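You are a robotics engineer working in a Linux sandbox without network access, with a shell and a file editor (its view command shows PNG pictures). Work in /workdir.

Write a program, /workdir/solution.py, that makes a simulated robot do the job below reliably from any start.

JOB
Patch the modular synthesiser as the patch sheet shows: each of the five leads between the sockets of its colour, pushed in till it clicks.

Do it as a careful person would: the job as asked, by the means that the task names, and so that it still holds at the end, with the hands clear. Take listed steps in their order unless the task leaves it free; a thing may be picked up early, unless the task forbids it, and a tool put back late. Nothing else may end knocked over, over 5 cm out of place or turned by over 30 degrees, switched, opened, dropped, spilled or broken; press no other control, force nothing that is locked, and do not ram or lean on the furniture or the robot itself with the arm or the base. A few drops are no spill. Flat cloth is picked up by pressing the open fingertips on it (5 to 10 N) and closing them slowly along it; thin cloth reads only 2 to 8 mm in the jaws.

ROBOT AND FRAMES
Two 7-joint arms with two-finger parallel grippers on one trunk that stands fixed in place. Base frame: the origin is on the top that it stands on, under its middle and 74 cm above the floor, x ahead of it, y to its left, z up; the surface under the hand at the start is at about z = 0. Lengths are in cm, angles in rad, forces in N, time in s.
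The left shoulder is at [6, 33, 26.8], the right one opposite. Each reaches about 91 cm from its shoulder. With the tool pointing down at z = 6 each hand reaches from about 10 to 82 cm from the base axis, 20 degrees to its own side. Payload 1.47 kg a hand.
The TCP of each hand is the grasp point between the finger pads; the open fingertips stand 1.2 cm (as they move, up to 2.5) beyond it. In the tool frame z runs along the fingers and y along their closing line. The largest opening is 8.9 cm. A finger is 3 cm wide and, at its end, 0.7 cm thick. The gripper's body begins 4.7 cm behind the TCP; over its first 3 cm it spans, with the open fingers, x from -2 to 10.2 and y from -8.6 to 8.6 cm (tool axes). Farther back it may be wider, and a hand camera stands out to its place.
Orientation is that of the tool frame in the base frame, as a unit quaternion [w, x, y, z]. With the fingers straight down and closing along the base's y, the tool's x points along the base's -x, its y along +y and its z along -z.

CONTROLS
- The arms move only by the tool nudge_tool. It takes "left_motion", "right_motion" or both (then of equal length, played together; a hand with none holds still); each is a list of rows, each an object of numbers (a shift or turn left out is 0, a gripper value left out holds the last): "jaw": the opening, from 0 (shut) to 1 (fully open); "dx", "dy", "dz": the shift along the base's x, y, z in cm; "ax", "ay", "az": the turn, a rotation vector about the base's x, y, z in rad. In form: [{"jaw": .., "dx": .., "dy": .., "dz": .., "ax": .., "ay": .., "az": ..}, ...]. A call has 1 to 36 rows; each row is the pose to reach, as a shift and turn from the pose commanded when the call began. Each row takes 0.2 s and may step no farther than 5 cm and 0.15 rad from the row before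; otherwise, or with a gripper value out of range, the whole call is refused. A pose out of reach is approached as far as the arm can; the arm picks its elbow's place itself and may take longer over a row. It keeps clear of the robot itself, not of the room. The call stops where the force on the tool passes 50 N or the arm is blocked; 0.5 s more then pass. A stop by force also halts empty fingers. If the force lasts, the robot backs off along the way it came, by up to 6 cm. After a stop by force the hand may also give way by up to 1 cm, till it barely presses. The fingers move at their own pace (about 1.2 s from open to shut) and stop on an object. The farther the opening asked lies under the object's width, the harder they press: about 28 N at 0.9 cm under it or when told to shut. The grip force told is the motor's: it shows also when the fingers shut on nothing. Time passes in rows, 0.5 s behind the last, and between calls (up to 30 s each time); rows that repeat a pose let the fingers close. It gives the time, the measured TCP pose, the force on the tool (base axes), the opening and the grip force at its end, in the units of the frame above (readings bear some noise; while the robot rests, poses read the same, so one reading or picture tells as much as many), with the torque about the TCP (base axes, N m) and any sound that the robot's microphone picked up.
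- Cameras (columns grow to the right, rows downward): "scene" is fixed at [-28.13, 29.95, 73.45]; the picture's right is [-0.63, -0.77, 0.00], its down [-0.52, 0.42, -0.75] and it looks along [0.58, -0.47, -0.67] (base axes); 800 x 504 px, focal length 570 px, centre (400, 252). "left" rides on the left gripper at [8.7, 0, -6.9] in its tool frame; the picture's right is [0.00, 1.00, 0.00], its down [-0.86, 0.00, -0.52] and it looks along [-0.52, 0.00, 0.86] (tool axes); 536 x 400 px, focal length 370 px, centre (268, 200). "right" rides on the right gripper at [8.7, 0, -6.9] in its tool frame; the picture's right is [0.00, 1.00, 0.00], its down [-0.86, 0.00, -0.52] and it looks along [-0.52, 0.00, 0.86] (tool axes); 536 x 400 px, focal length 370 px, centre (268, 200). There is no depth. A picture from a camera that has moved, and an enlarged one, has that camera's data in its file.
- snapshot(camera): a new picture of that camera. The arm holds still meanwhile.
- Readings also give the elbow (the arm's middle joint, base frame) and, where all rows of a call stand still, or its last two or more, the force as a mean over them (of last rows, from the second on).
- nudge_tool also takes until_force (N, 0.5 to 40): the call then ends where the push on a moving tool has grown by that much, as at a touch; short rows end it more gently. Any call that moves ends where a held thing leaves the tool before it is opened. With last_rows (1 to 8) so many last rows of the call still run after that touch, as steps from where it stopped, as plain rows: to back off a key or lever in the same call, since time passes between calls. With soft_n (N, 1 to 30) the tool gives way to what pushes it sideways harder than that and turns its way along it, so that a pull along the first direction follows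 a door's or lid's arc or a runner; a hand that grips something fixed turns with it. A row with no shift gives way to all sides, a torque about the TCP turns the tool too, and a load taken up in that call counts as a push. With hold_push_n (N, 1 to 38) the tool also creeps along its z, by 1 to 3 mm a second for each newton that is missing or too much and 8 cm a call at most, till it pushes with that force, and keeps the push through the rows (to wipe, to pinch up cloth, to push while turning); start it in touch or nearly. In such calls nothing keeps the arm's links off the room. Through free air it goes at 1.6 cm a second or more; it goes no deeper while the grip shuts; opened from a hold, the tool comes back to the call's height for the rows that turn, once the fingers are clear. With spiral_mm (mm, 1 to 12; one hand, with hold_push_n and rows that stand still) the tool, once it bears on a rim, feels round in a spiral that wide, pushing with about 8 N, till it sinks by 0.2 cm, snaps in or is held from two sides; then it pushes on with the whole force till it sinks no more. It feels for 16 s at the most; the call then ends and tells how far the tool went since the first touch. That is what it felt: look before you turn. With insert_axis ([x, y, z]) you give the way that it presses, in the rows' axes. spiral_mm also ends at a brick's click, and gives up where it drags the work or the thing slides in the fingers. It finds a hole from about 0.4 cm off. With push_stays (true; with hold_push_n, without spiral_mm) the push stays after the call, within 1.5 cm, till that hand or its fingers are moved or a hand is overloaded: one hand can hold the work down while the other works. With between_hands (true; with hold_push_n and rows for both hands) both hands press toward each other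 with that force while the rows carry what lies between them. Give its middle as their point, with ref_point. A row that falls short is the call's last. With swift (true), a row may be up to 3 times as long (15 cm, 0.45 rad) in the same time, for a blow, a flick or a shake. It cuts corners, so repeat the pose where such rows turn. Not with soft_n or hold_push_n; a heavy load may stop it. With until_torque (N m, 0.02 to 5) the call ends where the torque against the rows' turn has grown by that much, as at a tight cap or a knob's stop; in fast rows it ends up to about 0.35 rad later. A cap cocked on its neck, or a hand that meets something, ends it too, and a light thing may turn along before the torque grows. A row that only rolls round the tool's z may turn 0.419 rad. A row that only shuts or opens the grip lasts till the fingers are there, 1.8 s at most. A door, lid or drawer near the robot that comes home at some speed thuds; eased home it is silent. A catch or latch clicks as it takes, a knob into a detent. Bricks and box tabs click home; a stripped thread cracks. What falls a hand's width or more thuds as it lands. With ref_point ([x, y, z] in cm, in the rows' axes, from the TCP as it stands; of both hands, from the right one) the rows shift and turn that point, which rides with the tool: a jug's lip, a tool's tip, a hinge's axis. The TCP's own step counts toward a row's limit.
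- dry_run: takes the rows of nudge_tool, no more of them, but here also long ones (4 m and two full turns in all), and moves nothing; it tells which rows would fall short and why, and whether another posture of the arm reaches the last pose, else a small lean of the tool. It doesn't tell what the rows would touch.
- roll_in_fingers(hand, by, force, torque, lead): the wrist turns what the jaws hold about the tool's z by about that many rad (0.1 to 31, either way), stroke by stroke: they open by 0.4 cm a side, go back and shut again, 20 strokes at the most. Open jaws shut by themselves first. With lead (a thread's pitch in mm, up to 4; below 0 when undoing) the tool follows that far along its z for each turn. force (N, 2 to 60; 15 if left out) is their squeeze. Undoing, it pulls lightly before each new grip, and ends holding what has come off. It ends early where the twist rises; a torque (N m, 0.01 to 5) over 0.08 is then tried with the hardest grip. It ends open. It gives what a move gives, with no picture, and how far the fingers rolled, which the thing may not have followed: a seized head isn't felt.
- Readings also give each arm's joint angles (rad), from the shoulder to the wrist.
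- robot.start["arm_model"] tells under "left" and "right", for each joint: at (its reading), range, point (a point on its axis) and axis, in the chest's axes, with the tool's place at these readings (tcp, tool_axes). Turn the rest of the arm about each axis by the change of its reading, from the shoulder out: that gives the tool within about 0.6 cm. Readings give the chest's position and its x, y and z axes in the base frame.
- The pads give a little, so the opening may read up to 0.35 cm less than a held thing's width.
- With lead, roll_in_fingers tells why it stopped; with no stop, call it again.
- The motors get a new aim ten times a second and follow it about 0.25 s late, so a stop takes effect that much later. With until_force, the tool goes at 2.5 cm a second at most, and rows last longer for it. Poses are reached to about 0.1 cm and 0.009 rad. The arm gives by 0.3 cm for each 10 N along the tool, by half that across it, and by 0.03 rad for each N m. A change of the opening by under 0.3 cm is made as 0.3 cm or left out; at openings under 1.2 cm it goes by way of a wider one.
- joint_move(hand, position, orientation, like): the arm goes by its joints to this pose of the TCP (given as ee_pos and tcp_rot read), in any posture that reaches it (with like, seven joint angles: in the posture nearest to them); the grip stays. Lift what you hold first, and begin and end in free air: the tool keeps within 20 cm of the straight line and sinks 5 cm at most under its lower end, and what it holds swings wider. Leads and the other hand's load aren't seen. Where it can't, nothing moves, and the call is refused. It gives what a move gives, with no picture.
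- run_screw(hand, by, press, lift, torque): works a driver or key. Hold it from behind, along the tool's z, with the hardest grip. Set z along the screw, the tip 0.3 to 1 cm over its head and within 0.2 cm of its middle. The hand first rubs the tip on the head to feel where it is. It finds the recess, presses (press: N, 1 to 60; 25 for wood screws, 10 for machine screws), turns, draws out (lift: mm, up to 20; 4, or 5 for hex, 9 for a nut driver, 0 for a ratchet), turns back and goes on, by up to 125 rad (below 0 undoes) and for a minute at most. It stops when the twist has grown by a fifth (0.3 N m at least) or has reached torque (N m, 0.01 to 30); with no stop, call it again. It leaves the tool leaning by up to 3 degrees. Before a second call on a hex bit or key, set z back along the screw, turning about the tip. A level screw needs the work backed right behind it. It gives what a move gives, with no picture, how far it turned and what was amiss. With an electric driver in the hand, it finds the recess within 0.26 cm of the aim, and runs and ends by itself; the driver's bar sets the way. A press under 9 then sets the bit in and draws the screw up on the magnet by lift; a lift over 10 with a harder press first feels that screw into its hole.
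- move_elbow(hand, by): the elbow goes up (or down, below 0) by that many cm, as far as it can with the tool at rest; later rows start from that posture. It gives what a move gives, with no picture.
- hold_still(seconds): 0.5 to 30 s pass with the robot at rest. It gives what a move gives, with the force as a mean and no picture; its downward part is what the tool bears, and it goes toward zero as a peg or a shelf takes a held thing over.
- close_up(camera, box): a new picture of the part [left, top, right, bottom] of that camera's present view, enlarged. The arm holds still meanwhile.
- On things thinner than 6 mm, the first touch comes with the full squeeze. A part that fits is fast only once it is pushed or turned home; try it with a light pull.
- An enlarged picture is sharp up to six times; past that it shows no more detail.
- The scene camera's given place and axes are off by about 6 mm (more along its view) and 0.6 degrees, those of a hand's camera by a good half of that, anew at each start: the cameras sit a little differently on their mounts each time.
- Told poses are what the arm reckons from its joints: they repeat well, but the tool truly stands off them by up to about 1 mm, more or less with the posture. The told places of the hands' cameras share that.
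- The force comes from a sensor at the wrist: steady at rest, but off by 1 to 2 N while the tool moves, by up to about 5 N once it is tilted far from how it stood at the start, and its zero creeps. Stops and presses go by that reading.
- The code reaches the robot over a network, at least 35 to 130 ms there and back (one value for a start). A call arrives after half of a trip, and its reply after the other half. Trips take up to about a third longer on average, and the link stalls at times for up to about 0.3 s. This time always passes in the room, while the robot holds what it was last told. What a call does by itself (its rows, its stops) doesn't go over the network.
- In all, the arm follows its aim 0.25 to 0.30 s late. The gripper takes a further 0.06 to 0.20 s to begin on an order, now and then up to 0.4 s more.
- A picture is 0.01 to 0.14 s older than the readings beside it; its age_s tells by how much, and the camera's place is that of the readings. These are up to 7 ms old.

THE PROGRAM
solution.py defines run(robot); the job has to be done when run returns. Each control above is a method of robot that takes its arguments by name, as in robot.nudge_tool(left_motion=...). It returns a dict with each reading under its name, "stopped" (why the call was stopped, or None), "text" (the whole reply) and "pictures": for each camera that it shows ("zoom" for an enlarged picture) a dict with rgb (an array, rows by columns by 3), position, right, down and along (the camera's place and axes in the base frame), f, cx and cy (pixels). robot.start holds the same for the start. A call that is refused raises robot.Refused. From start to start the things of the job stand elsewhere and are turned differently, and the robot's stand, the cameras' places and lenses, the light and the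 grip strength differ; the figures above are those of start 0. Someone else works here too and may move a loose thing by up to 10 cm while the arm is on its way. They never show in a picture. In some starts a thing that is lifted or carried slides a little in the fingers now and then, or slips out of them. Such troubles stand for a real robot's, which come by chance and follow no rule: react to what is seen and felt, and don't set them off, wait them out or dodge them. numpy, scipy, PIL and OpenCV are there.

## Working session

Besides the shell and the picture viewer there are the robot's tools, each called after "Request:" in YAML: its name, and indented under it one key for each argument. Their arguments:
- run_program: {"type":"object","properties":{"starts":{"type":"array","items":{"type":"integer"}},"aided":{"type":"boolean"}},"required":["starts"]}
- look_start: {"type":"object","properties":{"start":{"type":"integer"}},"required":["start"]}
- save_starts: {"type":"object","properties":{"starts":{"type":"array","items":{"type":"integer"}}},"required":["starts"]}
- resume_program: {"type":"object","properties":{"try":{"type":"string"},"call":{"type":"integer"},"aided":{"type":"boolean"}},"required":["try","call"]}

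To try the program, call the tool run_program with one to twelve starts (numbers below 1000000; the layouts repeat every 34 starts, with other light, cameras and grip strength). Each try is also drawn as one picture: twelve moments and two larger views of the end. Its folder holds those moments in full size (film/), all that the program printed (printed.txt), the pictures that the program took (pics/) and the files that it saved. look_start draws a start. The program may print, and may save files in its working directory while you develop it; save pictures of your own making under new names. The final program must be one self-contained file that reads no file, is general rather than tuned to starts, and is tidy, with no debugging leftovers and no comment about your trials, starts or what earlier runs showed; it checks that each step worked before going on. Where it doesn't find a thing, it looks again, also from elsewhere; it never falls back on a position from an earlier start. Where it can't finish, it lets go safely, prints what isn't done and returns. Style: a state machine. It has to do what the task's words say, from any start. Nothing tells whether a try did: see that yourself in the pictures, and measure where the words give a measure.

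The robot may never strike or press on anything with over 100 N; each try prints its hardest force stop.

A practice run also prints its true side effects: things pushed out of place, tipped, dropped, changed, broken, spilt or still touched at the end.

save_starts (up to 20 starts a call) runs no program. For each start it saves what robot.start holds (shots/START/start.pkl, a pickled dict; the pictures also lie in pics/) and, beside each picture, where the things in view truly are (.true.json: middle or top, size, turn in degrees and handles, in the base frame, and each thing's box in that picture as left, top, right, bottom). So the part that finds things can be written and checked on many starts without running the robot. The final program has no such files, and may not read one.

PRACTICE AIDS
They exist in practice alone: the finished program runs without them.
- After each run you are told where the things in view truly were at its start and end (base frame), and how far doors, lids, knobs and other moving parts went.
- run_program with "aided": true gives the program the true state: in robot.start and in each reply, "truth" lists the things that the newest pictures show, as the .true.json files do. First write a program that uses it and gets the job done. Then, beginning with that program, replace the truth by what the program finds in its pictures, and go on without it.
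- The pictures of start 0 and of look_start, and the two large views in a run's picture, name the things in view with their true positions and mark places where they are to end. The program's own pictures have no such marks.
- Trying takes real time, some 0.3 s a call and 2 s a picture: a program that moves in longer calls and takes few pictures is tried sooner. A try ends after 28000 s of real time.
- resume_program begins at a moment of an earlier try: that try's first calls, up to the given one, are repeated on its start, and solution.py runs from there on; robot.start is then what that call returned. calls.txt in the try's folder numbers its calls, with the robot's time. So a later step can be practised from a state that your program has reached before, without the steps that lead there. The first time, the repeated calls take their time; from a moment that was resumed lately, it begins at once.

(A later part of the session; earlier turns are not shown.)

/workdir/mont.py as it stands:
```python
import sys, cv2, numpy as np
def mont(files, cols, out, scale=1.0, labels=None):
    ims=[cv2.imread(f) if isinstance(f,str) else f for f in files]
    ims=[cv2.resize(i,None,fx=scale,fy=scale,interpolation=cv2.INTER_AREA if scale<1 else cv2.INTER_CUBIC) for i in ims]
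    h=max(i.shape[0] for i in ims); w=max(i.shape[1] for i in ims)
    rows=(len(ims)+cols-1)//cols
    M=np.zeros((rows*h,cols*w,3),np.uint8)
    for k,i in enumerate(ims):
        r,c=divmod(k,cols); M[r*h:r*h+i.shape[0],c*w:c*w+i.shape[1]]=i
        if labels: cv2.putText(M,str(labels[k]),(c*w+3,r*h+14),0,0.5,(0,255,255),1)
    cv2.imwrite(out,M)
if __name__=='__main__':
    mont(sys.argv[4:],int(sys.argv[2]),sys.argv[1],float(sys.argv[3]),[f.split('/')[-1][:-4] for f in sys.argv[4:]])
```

View /workdir/tmp/m.png

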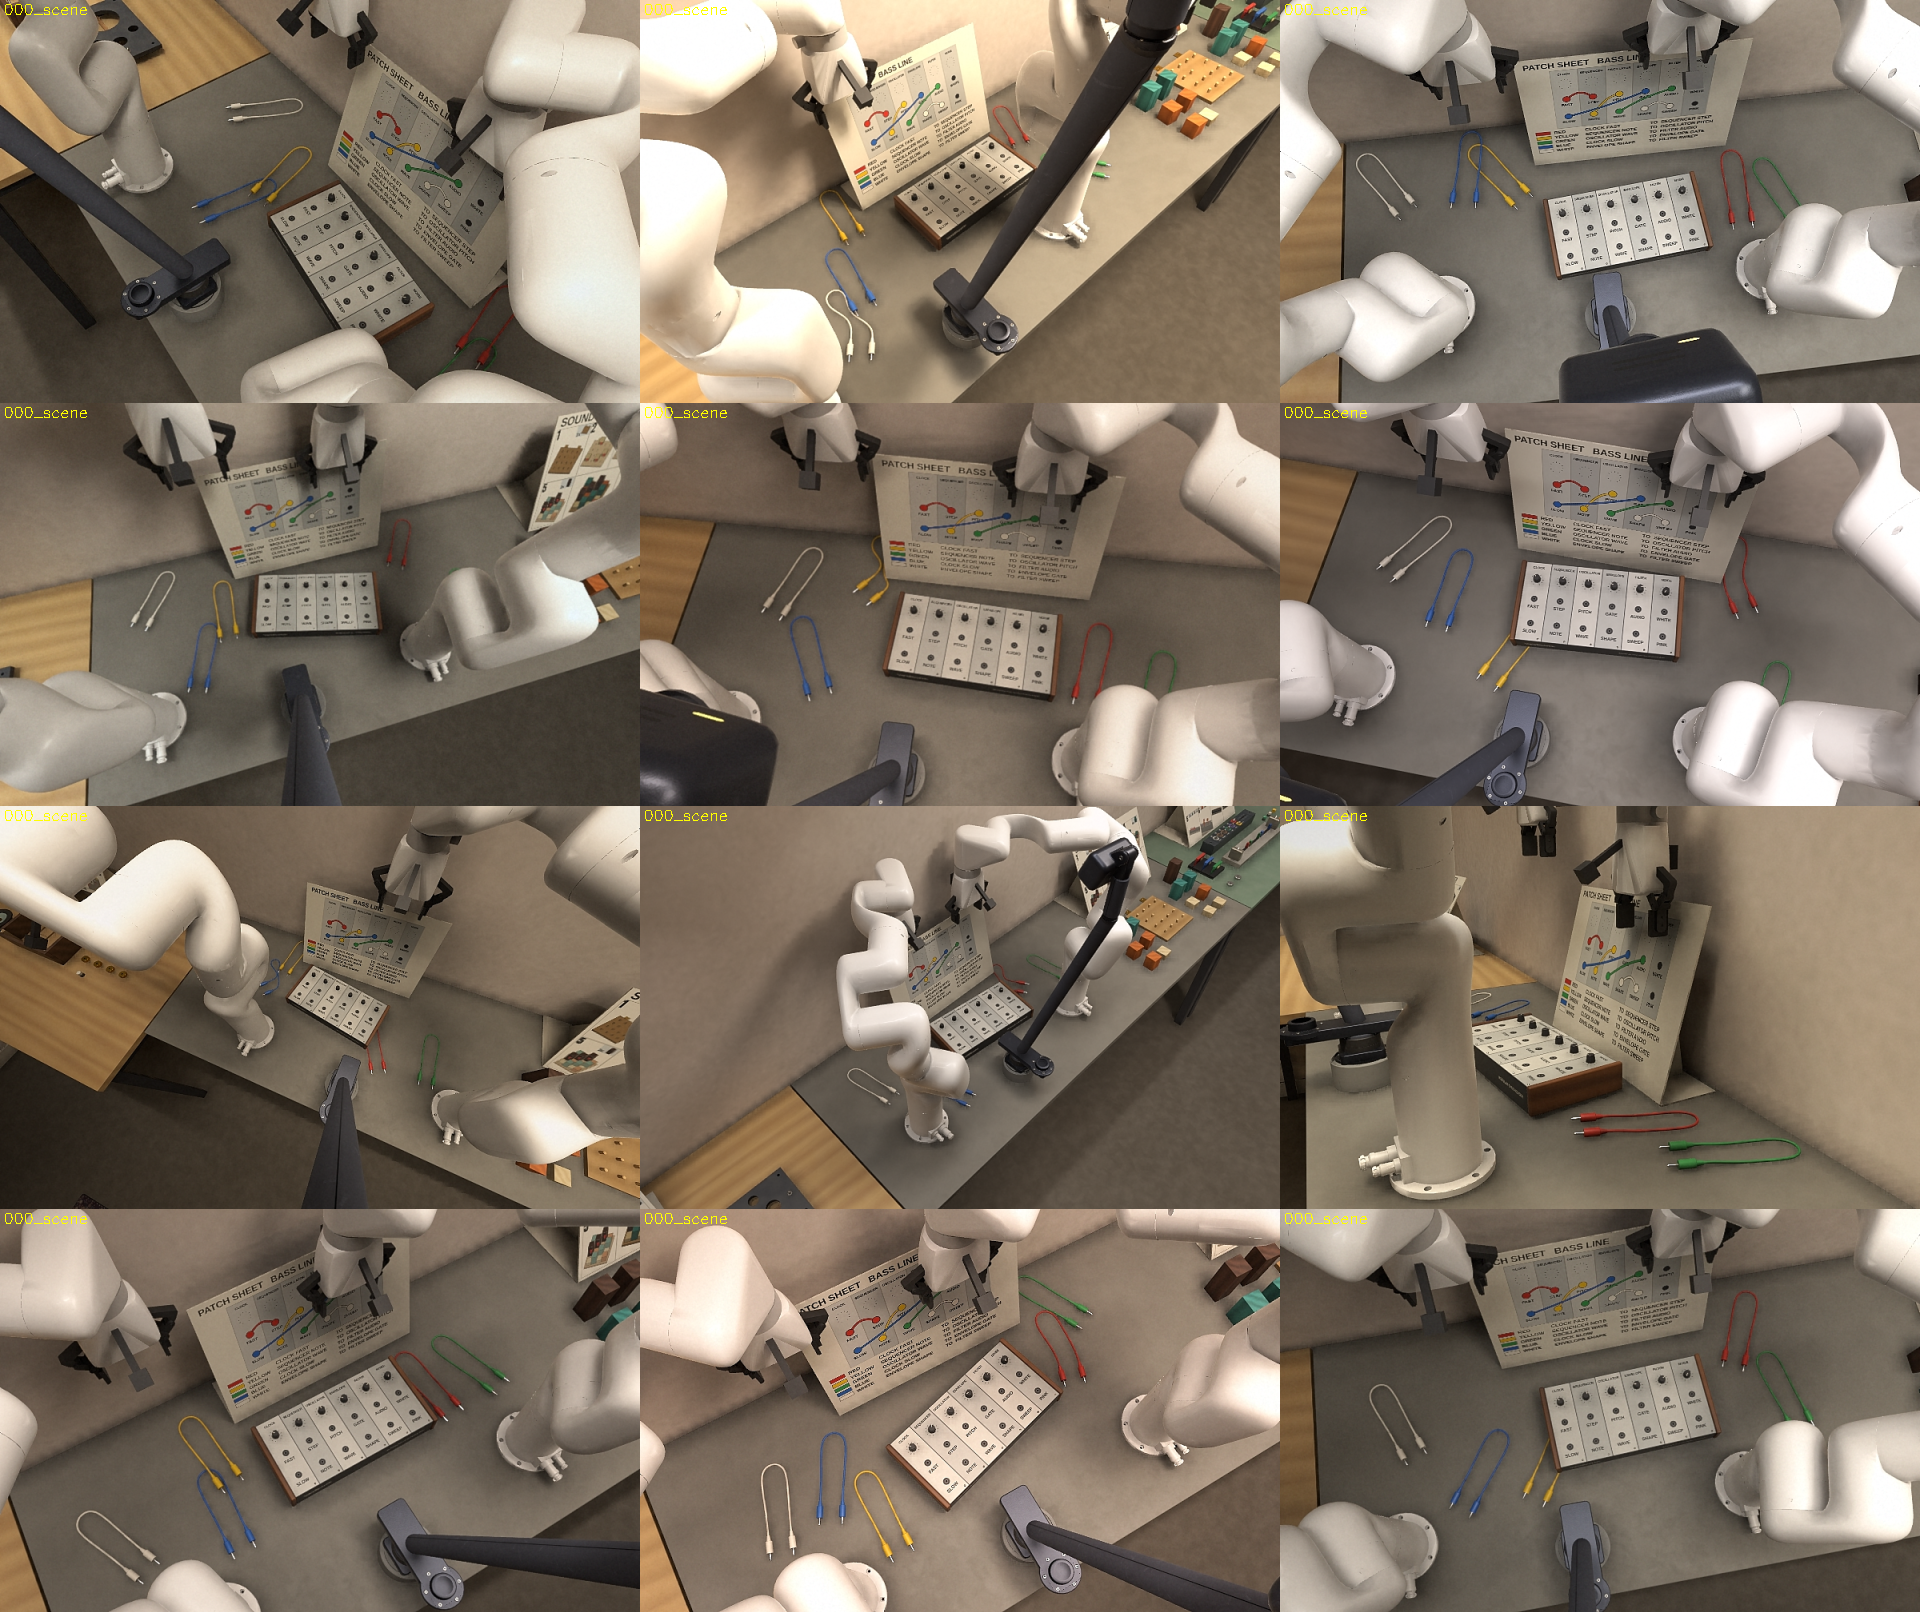

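```bash
cd /workdir; cat > lay.py <<'E'
import json, numpy as np, cv2, pickle
from mont import mont
ims=[]
def things(s):
    T={}
    for c in ('scene','left','right'):
        for t in json.load(open(f'shots/{s}/pics/000_{c}.true.json'))['things']:
            T[(t['name'],tuple(t['centre']))]=t
    return list(T.values())
COL=dict(red=(0,0,255),yellow=(0,200,255),green=(0,160,0),blue=(255,80,0),white=(255,255,255))
if __name__=='__main__':
  names=set()
  for s in range(36):
    S=3.5
    im=np.full((int(70*S),int(130*S),3),90,np.uint8)
    P=lambda x,y:(int((60-y)*S),int((60-x)*S))
    d=pickle.load(open(f'shots/{s}/start.pkl','rb'))
    for y in(33,-33): cv2.circle(im,P(6,y),int(6.3*S),(200,200,200),-1)
    cv2.circle(im,P(0,0),int(5*S),(20,20,20),-1)
    kn=[]
    for t in things(s):
        names.add(t['name'])
        c=t['name'].split()[0]
        if 'plug' in t['name']:
            a=np.radians(t['yaw']+90); x,y,_=t['centre']
            cv2.line(im,P(x-2.3*np.cos(a),y-2.3*np.sin(a)),P(x+2.3*np.cos(a),y+2.3*np.sin(a)),COL[c],4)
        elif 'lead' in t['name']:
            cv2.polylines(im,[np.array([P(*p[:2]) for p in t['corners']])],True,COL[c],1)
        elif 'knob' in t['name']:
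            kn.append((t['name'],t['centre'])); cv2.circle(im,P(*t['centre'][:2]),3,(0,0,0),-1)
        elif 'size' in t:
            x,y,_=t['centre'];b=cv2.boxPoints(((x,y),tuple(t['size'][:2]),t['yaw']))
            cv2.polylines(im,[np.array([P(*p) for p in b])],True,(200,200,200),1)
    k=dict(kn)
    if 'clock knob' in k and 'sequencer knob' in k:
        a=np.array(k['clock knob'][:2]);b=np.array(k['sequencer knob'][:2]);u=(b-a)/np.linalg.norm(b-a);v=np.array([-u[1],u[0]])
        cv2.polylines(im,[np.array([P(*(a+u*i+v*j)) for i,j in((-3.5,3),(29,3),(29,-12),(-3.5,-12))])],True,(0,0,0),1)
    cv2.putText(im,str(s),(2,15),0,.6,(0,255,255),2)
    cv2.rectangle(im,(0,0),im.shape[1::-1],(0,0,0),2)
    ims.append(im)
    print(s,d['left_ee_pos'],d['right_ee_pos'],d['chest position'],d['arm_model']['left']['point'][0],kn, d['pictures']['left']['f'],d['pictures']['right']['f'])
  print(names)
  mont(ims,4,'tmp/m.png')
E
python3 lay.py
```

```text
0 [39.18, -0.34, 28.01] [34.42, -40.82, 35.4] [-0.01, -0.0, 26.8] [6.0, 33.0, 0.0] [('clock knob', [26.0, -7.4, 5.5]), ('sequencer knob', [26.9, -12.4, 5.5])] 369.6 369.6
1 [38.09, 9.1, 36.64] [34.63, -18.28, 35.05] [0.0, 0.01, 26.81] [6.0, 33.0, 0.0] [('filter knob', [30.6, -15.9, 5.5]), ('noise knob', [30.6, -20.9, 5.5]), ('envelope knob', [30.6, -10.9, 5.5]), ('oscillator knob', [30.6, -5.9, 5.5])] 369.6 369.6
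2 [37.24, 38.23, 30.78] [39.18, 0.67, 30.44] [0.01, 0.02, 26.79] [6.0, 33.0, 0.0] [('envelope knob', [26.8, -0.7, 5.5]), ('oscillator knob', [26.5, 4.3, 5.5])] 369.6 369.6
3 [34.61, 30.7, 36.58] [39.16, 1.92, 28.96] [0.02, -0.02, 26.79] [6.0, 33.0, 0.0] [('envelope knob', [24.3, 1.5, 5.5]), ('oscillator knob', [24.7, 6.5, 5.5]), ('filter knob', [23.9, -3.5, 5.5])] 369.6 369.6
4 [38.68, 31.6, 35.33] [38.17, -8.84, 35.17] [-0.0, -0.02, 26.81] [6.0, 33.0, 0.0] [('filter knob', [29.1, -9.8, 5.5])] 369.6 369.6
5 [39.09, 24.73, 31.73] [38.72, -6.19, 33.95] [0.01, -0.0, 26.82] [6.0, 33.0, 0.0] [] 369.6 369.6
6 [38.27, 8.43, 33.52] [39.94, -23.35, 30.77] [0.01, -0.01, 26.79] [6.0, 33.0, 0.0] [('filter knob', [28.7, -20.0, 5.5]), ('noise knob', [28.0, -24.9, 5.5])] 369.6 369.6
7 [39.13, -2.47, 29.36] [9.41, -72.9, 36.49] [0.02, -0.0, 26.82] [6.0, 33.0, 0.0] [] 369.6 369.6
8 [34.58, 18.38, 36.57] [36.47, -14.26, 35.99] [-0.0, 0.01, 26.82] [6.0, 33.0, 0.0] [('noise knob', [23.4, -17.7, 5.5]), ('filter knob', [23.0, -12.7, 5.5])] 369.6 369.6
9 [38.32, 8.02, 36.65] [42.14, -19.13, 25.94] [-0.0, 0.01, 26.78] [6.0, 33.0, 0.0] [('envelope knob', [27.2, -12.9, 5.5]), ('filter knob', [26.0, -17.8, 5.5]), ('oscillator knob', [28.4, -8.1, 5.5])] 369.6 369.6
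10 [43.96, 14.43, 29.12] [41.58, -20.28, 28.8] [-0.02, 0.0, 26.8] [6.0, 33.0, 0.0] [('filter knob', [29.4, -18.7, 5.5]), ('noise knob', [29.2, -23.7, 5.5])] 369.6 369.6
11 [36.55, 13.99, 32.03] [40.46, -22.45, 28.36] [-0.02, 0.01, 26.8] [6.0, 33.0, 0.0] [('noise knob', [31.9, -21.2, 5.5]), ('filter knob', [31.5, -16.2, 5.5])] 369.6 369.6
12 [6.89, 73.06, 28.41] [39.1, 2.04, 36.09] [-0.01, 0.01, 26.81] [6.0, 33.0, 0.0] [] 369.6 369.6
13 [36.45, 14.31, 35.76] [36.79, -13.4, 32.99] [-0.0, 0.01, 26.79] [6.0, 33.0, 0.0] [('filter knob', [23.7, -11.9, 5.5]), ('noise knob', [23.2, -16.8, 5.5]), ('envelope knob', [24.3, -6.9, 5.5]), ('oscillator knob', [24.8, -1.9, 5.5]), ('clock knob', [25.9, 8.0, 5.5])] 369.6 369.6
14 [37.36, 11.76, 36.6] [41.31, -20.84, 25.84] [0.0, 0.0, 26.8] [6.0, 33.0, 0.0] [('noise knob', [31.8, -21.6, 5.5]), ('filter knob', [31.2, -16.7, 5.5]), ('envelope knob', [30.7, -11.7, 5.5]), ('oscillator knob', [30.1, -6.7, 5.5])] 369.6 369.6
15 [42.28, 25.65, 29.07] [38.15, -9.14, 26.27] [0.01, 0.0, 26.81] [6.0, 33.0, 0.0] [] 369.6 369.6
16 [40.42, 22.45, 26.26] [38.63, -6.23, 26.89] [-0.01, 0.02, 26.8] [6.0, 33.0, 0.0] [] 369.6 369.6
17 [37.29, 11.88, 36.59] [40.12, -23.08, 29.55] [-0.0, 0.01, 26.79] [6.0, 33.0, 0.0] [] 369.6 369.6
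18 [35.98, 15.33, 36.16] [36.47, -14.24, 31.17] [0.0, -0.01, 26.78] [6.0, 33.0, 0.0] [] 369.6 369.6
19 [6.97, 73.02, 35.69] [38.5, 7.04, 30.26] [-0.0, -0.0, 26.79] [6.0, 33.0, 0.0] [] 369.6 369.6
20 [38.87, -4.45, 32.93] [9.62, -72.9, 26.75] [0.01, -0.01, 26.8] [6.0, 33.0, 0.0] [] 369.6 369.6
21 [38.06, 9.02, 34.5] [34.83, -17.86, 35.24] [-0.01, -0.0, 26.81] [6.0, 33.0, 0.0] [] 369.6 369.6
22 [37.14, 12.46, 31.29] [41.37, -20.73, 31.3] [0.0, 0.01, 26.8] [6.0, 33.0, 0.0] [] 369.6 369.6
23 [33.44, 20.32, 35.15] [38.52, -7.02, 34.04] [0.01, 0.01, 26.8] [6.0, 33.0, 0.0] [] 369.6 369.6
24 [39.18, 0.95, 26.85] [9.2, -72.93, 30.27] [0.0, 0.0, 26.8] [6.0, 33.0, 0.0] [('clock knob', [29.2, -10.6, 5.5]), ('sequencer knob', [29.4, -15.6, 5.5])] 369.6 369.6
25 [38.96, 25.01, 35.75] [38.72, -6.35, 28.59] [-0.0, 0.01, 26.79] [6.0, 33.0, 0.0] [('filter knob', [28.4, -8.8, 5.5]), ('envelope knob', [27.7, -3.8, 5.5])] 369.6 369.6
26 [38.21, 8.59, 31.26] [34.34, -18.86, 34.28] [0.02, 0.03, 26.8] [6.0, 33.0, 0.0] [('filter knob', [29.0, -19.9, 5.5]), ('clock knob', [27.1, 0.0, 5.5])] 369.6 369.6
27 [7.07, 73.04, 36.65] [38.61, 6.65, 31.76] [-0.03, 0.0, 26.81] [6.0, 33.0, 0.0] [('oscillator knob', [27.9, 9.4, 5.5]), ('sequencer knob', [29.6, 14.1, 5.5])] 369.6 369.6
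28 [38.3, 8.18, 28.64] [40.87, -21.7, 30.79] [-0.02, 0.01, 26.78] [6.0, 33.0, 0.0] [('clock knob', [31.0, 1.6, 5.5]), ('sequencer knob', [30.5, -3.4, 5.5])] 369.6 369.6
29 [42.71, 32.04, 26.2] [38.12, -9.03, 26.08] [0.0, -0.01, 26.81] [6.0, 33.0, 0.0] [('filter knob', [29.0, -7.5, 5.5]), ('noise knob', [28.3, -12.5, 5.5])] 369.6 369.6
30 [36.22, 28.85, 35.29] [39.2, 0.98, 31.38] [0.0, -0.01, 26.81] [6.0, 33.0, 0.0] [] 369.6 369.6
31 [37.33, 11.98, 31.69] [40.89, -21.68, 32.25] [-0.01, -0.02, 26.79] [6.0, 33.0, 0.0] [] 369.6 369.6
32 [36.74, 13.31, 30.99] [32.06, -22.46, 36.62] [-0.01, -0.01, 26.81] [6.0, 33.0, 0.0] [('clock knob', [31.7, 2.4, 5.5])] 369.6 369.6
33 [39.06, -2.49, 30.21] [34.73, -45.99, 34.4] [0.01, 0.0, 26.8] [6.0, 33.0, 0.0] [('noise knob', [32.2, -34.3, 5.5]), ('filter knob', [31.6, -29.3, 5.5]), ('envelope knob', [31.1, -24.3, 5.5])] 369.6 369.6
34 [31.85, -3.96, 36.61] [35.14, -44.78, 34.37] [0.0, 0.0, 26.8] [6.0, 33.0, 0.0] [('clock knob', [26.0, -7.4, 5.5]), ('noise knob', [30.2, -32.1, 5.5])] 369.6 369.6
35 [37.75, 10.44, 34.05] [35.73, -16.13, 32.24] [0.01, -0.01, 26.79] [6.0, 33.0, 0.0] [] 369.6 369.6
{'white mini lead', 'patch sheet', 'blue mini lead', 'green mini lead', 'clock knob', 'green mini plug', 'orange diffuser block', 'yellow mini plug', 'red mini lead', 'brown diffuser block', 'red mini plug', 'teal diffuser block', 'noise knob', 'envelope knob', 'yellow mini lead', 'blue mini plug', 'oscillator knob', 'filter knob', 'modular synthesiser', 'sequencer knob', 'white mini plug'}
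```

View /workdir/tmp/m.png

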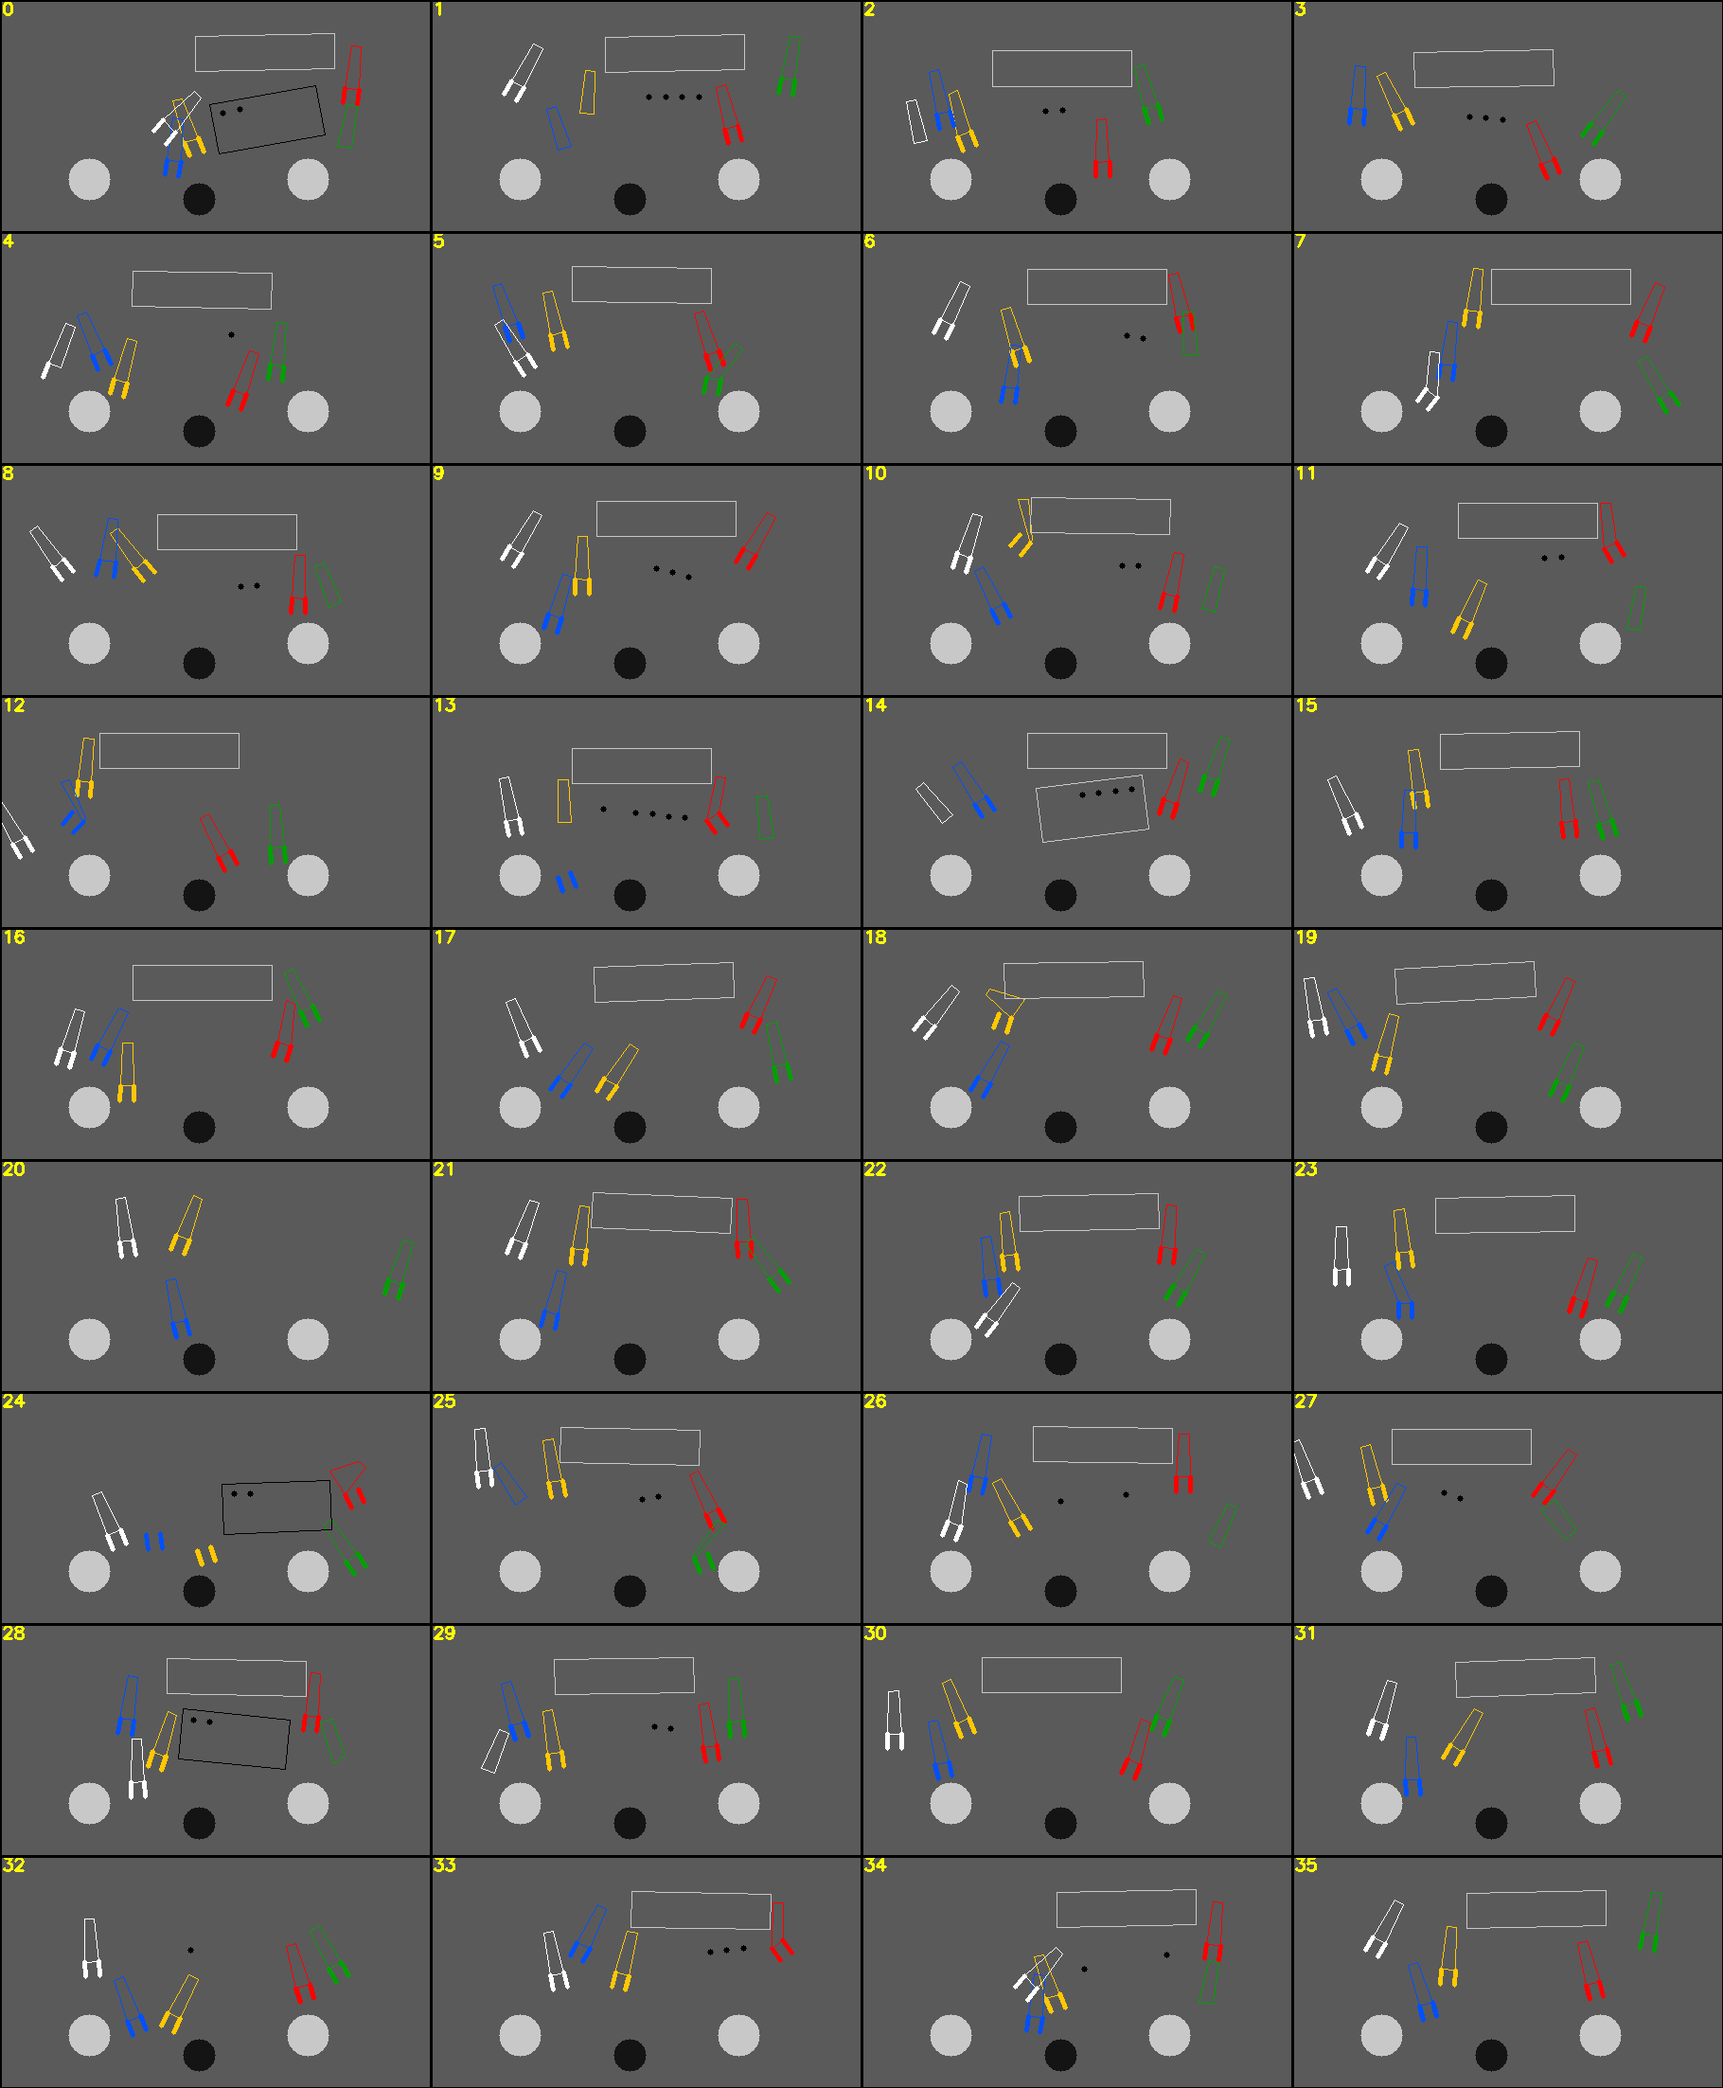

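```bash
cd /workdir; grep -h -o '{"name": "modular synth[^}]*}' shots/*/pics/*.true.json | head -3; cat > base.py <<'E'
import numpy as np, cv2, pickle, time
from scipy.spatial.transform import Rotation as Rot
np.set_printoptions(precision=2, suppress=True, linewidth=160)
def q2R(q): return Rot.from_quat([q[1],q[2],q[3],q[0]]).as_matrix()
def R2q(R):
    q=Rot.from_matrix(R).as_quat(); return [float(q[3]),float(q[0]),float(q[1]),float(q[2])]
def rv(v): return Rot.from_rotvec(v).as_matrix()
DOWN=np.diag([-1.,1,-1])
def tool(yaw,tilt=0):
    """yaw: heading of the side opposite to the camera; tilt>0 swings the fingers that way (camera goes low)"""
    return rv([0,0,np.radians(yaw)])@rv([0,-np.radians(tilt),0])@DOWN
class B:
    def __init__(s,robot):
        s.r=robot; s.last=robot.start; s.cmd={h:s.pose(h) for h in('left','right')}; s.n=0; s.log=[]
    def pose(s,h): return np.array(s.last[h+'_ee_pos'],float),q2R(s.last[h+'_tcp_rot'])
    def call(s,name,**k):
        t=time.time()
        r=getattr(s.r,name)(**k)
        if 'left_ee_pos' in r: s.last=r
        return r
    def move(s,h,p=None,R=None,jaw=None,step=4.,rot=.13,extra=0,**k):
        p0,R0=s.cmd[h]; p=p0 if p is None else np.array(p,float); R=R0 if R is None else R
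        d=p-p0; w=Rot.from_matrix(R@R0.T).as_rotvec()
        n=max(1,int(np.ceil(max(np.linalg.norm(d)/step,np.linalg.norm(w)/rot))))
        rows=[]
        for i in list(range(1,n+1))+[n]*extra:
            row=dict(zip(('dx','dy','dz','ax','ay','az'),map(float,np.r_[d,w]*i/n)))
            if jaw is not None: row['jaw']=jaw
            rows.append(row)
        r=s.call('nudge_tool',**{h+'_motion':rows},**k)
        s.cmd[h]=(p,R)
        e=np.linalg.norm(s.pose(h)[0]-p)
        print('move',h,p,'got',s.pose(h)[0],'q',np.array(r[h+'_joint angles']),'F',r[h+'_wrist_force'],'w',r[h+'_grip_width'],r['stopped'],list(r.get('pictures',{})))
        if r['stopped'] or e>.5: s.cmd[h]=s.pose(h); print(r['text'])
        return r
    def jmove(s,h,p,R,like=None):
        k=dict(hand=h,position=list(map(float,p)),orientation=R2q(R))
        if like is not None: k['like']=list(map(float,like))
        try: r=s.call('joint_move',**k)
        except s.r.Refused as e: print('refused',e); return None
        s.cmd[h]=s.pose(h)
        print('jmove',h,p,'got',s.pose(h)[0],'q',np.array(r[h+'_joint angles']),r['stopped'],r['time'])
        return r
    def snap(s,c,name=None,box=None):
        r=s.call('snapshot',camera=c) if box is None else s.call('close_up',camera=c,box=box)
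        p=r['pictures'][c if box is None else 'zoom']
        if name:
            cv2.imwrite(name+'.png',p['rgb'][...,::-1]); pickle.dump(r,open(name+'.pkl','wb'))
        return p
E
cat > e1.py <<'E'
def run(robot):
    b=B(robot)
    print(robot.start.get('truth'))
    t=time.time()
    r=b.move('right',[28,-8,30],tool(0,0)); print(r['text']); print(r.keys(), time.time()-t)
    p=b.snap('right','sheet0'); print(time.time()-t)
    b.move('right',[22,-8,25],tool(0,30)); b.snap('right','sheet1')
    b.move('right',[30,-8,25],tool(0,-20)); b.snap('right','synth0')
    b.snap('right','synth0z',[134,50,402,250])
    b.move('left',[32,28,20],tool(0,-30)); b.snap('left','leads0')
    b.move('left',[31,22,6],tool(0,-30)); b.snap('left','leads1')
    b.snap('left','leads1z',[168,100,368,250])
    b.move('left',jaw=0.15,extra=6); b.snap('left','closed')
    b.snap('scene','sc',[100,0,400,200])
    r=robot.dry_run(left_motion=[dict(dx=-20,dy=5),dict(dx=-31,dy=-22)]); print(r['text'],r.keys())
    print(time.time()-t)
E
cat base.py e1.py > solution.py
```

```text
{"name": "modular synthesiser", "centre": [26.0, -9.7, 2.6], "size": [32.0, 16.4, 5.1], "yaw": -83.0, "tilt": 0, "foot_top_z": [0.0, 5.1], "box": [0, 0, 226, 47]}
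{"name": "modular synthesiser", "centre": [26.0, -9.7, 2.6], "size": [32.0, 16.4, 5.1], "yaw": -83.0, "tilt": 0, "foot_top_z": [0.0, 5.1], "box": [207, 0, 450, 35]}
{"name": "modular synthesiser", "centre": [26.0, -9.7, 2.6], "size": [32.0, 16.4, 5.1], "yaw": -83.0, "tilt": 0, "foot_top_z": [0.0, 5.1], "box": [240, 258, 428, 389]}
```

Request:
run_program:
  starts: [5]
  aided: true

```text
start 5: the program ran to its end; ended at 11 s after 16 calls; force stops 0; side effects: none; picture: runs/004_start5/film.png
truly, at the start (base frame, cm): red mini lead middle [30.1, -22.8, 0.3]; red mini plug middle [20.7, -23.7, 0.6], turned -72.0 degrees; red mini plug middle [22.0, -27.7, 0.6], turned -72.0 degrees; yellow mini lead middle [36.2, 23.4, 0.3]; yellow mini plug middle [26.7, 23.4, 0.6], turned -77.0 degrees; yellow mini plug middle [27.6, 19.3, 0.6], turned -77.0 degrees; green mini lead middle [21.2, -29.3, 0.5]; green mini plug middle [13.9, -22.9, 0.6], turned -100.0 degrees; green mini plug middle [13.2, -27.1, 0.6], turned -100.0 degrees; blue mini lead middle [38.5, 38.0, 0.3]; blue mini plug middle [29.1, 36.9, 0.6], turned -70.0 degrees; blue mini plug middle [30.4, 32.9, 0.6], turned -70.0 degrees; white mini lead middle [27.8, 36.3, 0.3]; white mini plug middle [18.8, 33.2, 0.6], turned -58.0 degrees; white mini plug middle [21.1, 29.6, 0.6], turned -58.0 degrees; patch sheet middle [44.0, -3.7, 14.7], turned -91.0 degrees
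truly, at the end (base frame, cm): red mini lead middle [30.1, -22.8, 0.3]; red mini plug middle [20.7, -23.7, 0.6], turned -72.0 degrees; red mini plug middle [22.0, -27.7, 0.6], turned -72.0 degrees; yellow mini lead middle [36.2, 23.4, 0.3]; yellow mini plug middle [26.7, 23.4, 0.6], turned -77.0 degrees; yellow mini plug middle [27.6, 19.3, 0.6], turned -77.0 degrees; green mini lead middle [21.2, -29.3, 0.5]; green mini plug middle [13.9, -22.9, 0.6], turned -100.0 degrees; green mini plug middle [13.2, -27.1, 0.6], turned -100.0 degrees; blue mini lead middle [38.5, 38.0, 0.3]; blue mini plug middle [29.1, 36.9, 0.6], turned -70.0 degrees; blue mini plug middle [30.4, 32.9, 0.6], turned -70.0 degrees; white mini lead middle [27.8, 36.3, 0.3]; white mini plug middle [18.8, 33.2, 0.6], turned -58.0 degrees; white mini plug middle [21.1, 29.6, 0.6], turned -58.0 degrees; clock knob middle [29.7, 9.2, 5.5], turned to 110.0 degrees (shut 0.0, open 300.0)
truly, parts that move: envelope knob turns from 0 (shut) to 300 (open) degrees: 70 at the start, 70 to 70 on the way, 70 at the end; filter knob turns from 0 (shut) to 300 (open) degrees: 220 at the start, 220 to 220 on the way, 220 at the end; clock knob turns from 0 (shut) to 300 (open) degrees: 110 at the start, 110 to 110 on the way, 110 at the end
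[21.1, 29.6, 0.6], 'size': [1.3, 1.3, 4.6], 'yaw': -58.0, 'tilt': 90, 'foot_top_z': [-0.2, 1.4]}, {'name': 'patch sheet', 'centre': [44.0, -3.7, 14.7], 'size': [42.0, 10.6, 29.5], 'yaw': -91.0, 'tilt': 0, 'foot_top_z': [0.0, 29.5]}]
move right [28. -8. 30.] got [28.03 -8.   29.99] q [ 0.69 -0.5   0.13  2.3   0.06  1.34 -2.35] F [-0.1, -0.1, 0.2] w 8.88 None []
time: 1.3
left_ee_pos: [39.09, 24.72, 31.73]
left_tcp_rot: [0.002, 0.0, 1.0, -0.001]
left_wrist_force: [0.0, 0.0, 0.0]
left_moment: [0.0, -0.01, 0.0]
left_grip_width: 8.88
left_grip_force: 0.2
left_joint angles: [1.419, -0.803, -0.801, 2.197, -0.545, 1.566, -2.344]
left_elbow: [6.9, 51.9, 49.8]
right_ee_pos: [28.03, -8.0, 29.99]
right_tcp_rot: [0.001, 0.0, 1.0, -0.001]
right_wrist_force: [-0.1, -0.1, 0.2]
right_moment: [0.02, -0.01, 0.0]
right_grip_width: 8.88
right_grip_force: 0.0
right_joint angles: [0.691, -0.503, 0.127, 2.302, 0.059, 1.34, -2.353]
right_elbow: [-1.8, -38.6, 54.99]
right joints allow a turn about the tool's z of: [6.109, -0.873]
chest position: [0.01, -0.0, 26.82]
chest axes: [[1.0, -0.0001, 0.0], [0.0001, 1.0, 0.0], [0.0, 0.0, 1.0]]
dict_keys(['stopped', 'text', 'time', 'left_ee_pos', 'left_tcp_rot', 'left_wrist_force', 'left_moment', 'left_grip_width', 'left_grip_force', 'left_joint angles', 'left_elbow', 'right_ee_pos', 'right_tcp_rot', 'right_wrist_force', 'right_moment', 'right_grip_width', 'right_grip_force', 'right_joint angles', 'right_elbow', "right joints allow a turn about the tool's z of", 'chest position', 'chest axes', 'truth', 'pictures']) 1.25893235206604
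2.251260757446289
move right [22. -8. 25.] got [22.05 -8.05 24.98] q [ 0.76 -0.91  0.5   2.75 -0.1   1.01 -1.97] F [0.3, 0.2, 0.0] w 8.88 None []
move right [30. -8. 25.] got [30.09 -8.01 25.04] q [ 0.71 -0.21 -0.04  2.18  0.2   1.45 -2.53] F [-0.1, -0.1, -0.2] w 8.88 None []
move left [32. 28. 20.] got [31.96 27.95 19.97] q [ 1.52 -0.73 -1.19  2.32 -0.38  1.65 -2.47] F [0.0, -0.3, -0.5] w 8.88 None []
move left [31. 22.  6.] got [31.02 22.01  5.98] q [ 1.98 -0.65 -1.69  2.48 -0.47  1.19 -2.4 ] F [-0.2, -0.7, -0.5] w 8.88 None []
move left [31. 22.  6.] got [31.   22.    5.97] q [ 1.97 -0.65 -1.69  2.48 -0.48  1.18 -2.4 ] F [-0.3, -0.5, -0.5] w 1.32 None []
left hand would fall short: row 1, 2 (row 1: the arm would meet the robot's body; short by 4.2 cm and 0.0 rad; no clear posture reaches the last pose from here) dict_keys(['stopped', 'text', 'left hand would fall short', 'truth', 'pictures'])
20.68958353996277
```

```bash
cd /workdir; ls runs/004_start5 runs/004_start5/pics; cat runs/004_start5/calls.txt | cut -c1-150; cd runs/004_start5; python3 ../../mont.py ../../tmp/m.png 3 1 sheet0.png sheet1.png synth0.png synth0z.png leads0.png leads1.png leads1z.png closed.png sc.png; python3 -c "
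import pickle
for n in ('synth0z','leads1z','sc'):
  d=pickle.load(open(n+'.pkl','rb')); print({a:(b if a!='rgb' else b.shape) for a,b in d['pictures']['zoom'].items()}, d.keys())"
```

```text
runs/004_start5:
calls.txt
closed.pkl
closed.png
film
film.png
leads0.pkl
leads0.png
leads1.pkl
leads1.png
leads1z.pkl
leads1z.png
pics
printed.txt
sc.pkl
sc.png
sheet0.pkl
sheet0.png
sheet1.pkl
sheet1.png
solution.py
synth0.pkl
synth0.png
synth0z.pkl
synth0z.png

runs/004_start5/pics:
000_left.json
000_left.png
000_right.json
000_right.png
000_scene.json
000_scene.png
002_right.json
002_right.png
004_right.json
004_right.png
006_right.json
006_right.png
008_zoom.json
008_zoom.png
010_left.json
010_left.png
012_left.json
012_left.png
013_zoom.json
013_zoom.png
016_left.json
016_left.png
017_zoom.json
017_zoom.png
1 1.3 s nudge_tool
2 1.4 s snapshot
3 3.0 s nudge_tool
4 3.0 s snapshot
5 5.0 s nudge_tool
6 5.0 s snapshot
7 5.1 s close_up
8 6.7 s nudge_tool
9 6.7 s snapshot
10 8.1 s nudge_tool
11 8.1 s snapshot
12 8.2 s close_up
13 11.2 s nudge_tool
14 11.2 s snapshot
15 11.3 s close_up
16 11.3 s dry_run
{'position': array([24.32, -8.02, 34.46]), 'right': array([-0.0013,  1.    , -0.0013]), 'down': array([0.9805, 0.0015, 0.1961]), 'along': array([ 0.1961, -0.0011, -0.9805]), 'f': 739.3, 'cx': 268.0, 'cy': 300.0, 'age_s': 0.022, 'rgb': (400, 536, 3)} dict_keys(['stopped', 'text', '2.00 times; it has an f, cx and cy of its own', 'truth', 'pictures'])
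{'position': array([26.96, 22.03, 16.38]), 'right': array([6.0e-04, 1.0e+00, 2.3e-03]), 'down': array([ 9.998e-01, -7.000e-04,  1.800e-02]), 'along': array([ 0.018 ,  0.0023, -0.9998]), 'f': 985.7, 'cx': 268.0, 'cy': 266.7, 'age_s': 0.032, 'rgb': (400, 536, 3)} dict_keys(['stopped', 'text', '2.67 times; it has an f, cx and cy of its own', 'truth', 'pictures'])
{'position': array([-11.72,   3.88, 101.57]), 'right': array([-0.094 , -0.9956,  0.    ]), 'down': array([-0.9055,  0.0855, -0.4157]), 'along': array([ 0.4138, -0.0391, -0.9095]), 'f': 1744.8, 'cx': 778.0, 'cy': 635.0, 'age_s': 0.07, 'rgb': (504, 800, 3)} dict_keys(['stopped', 'text', '2.52 times; it has an f, cx and cy of its own', 'truth', 'pictures'])
```

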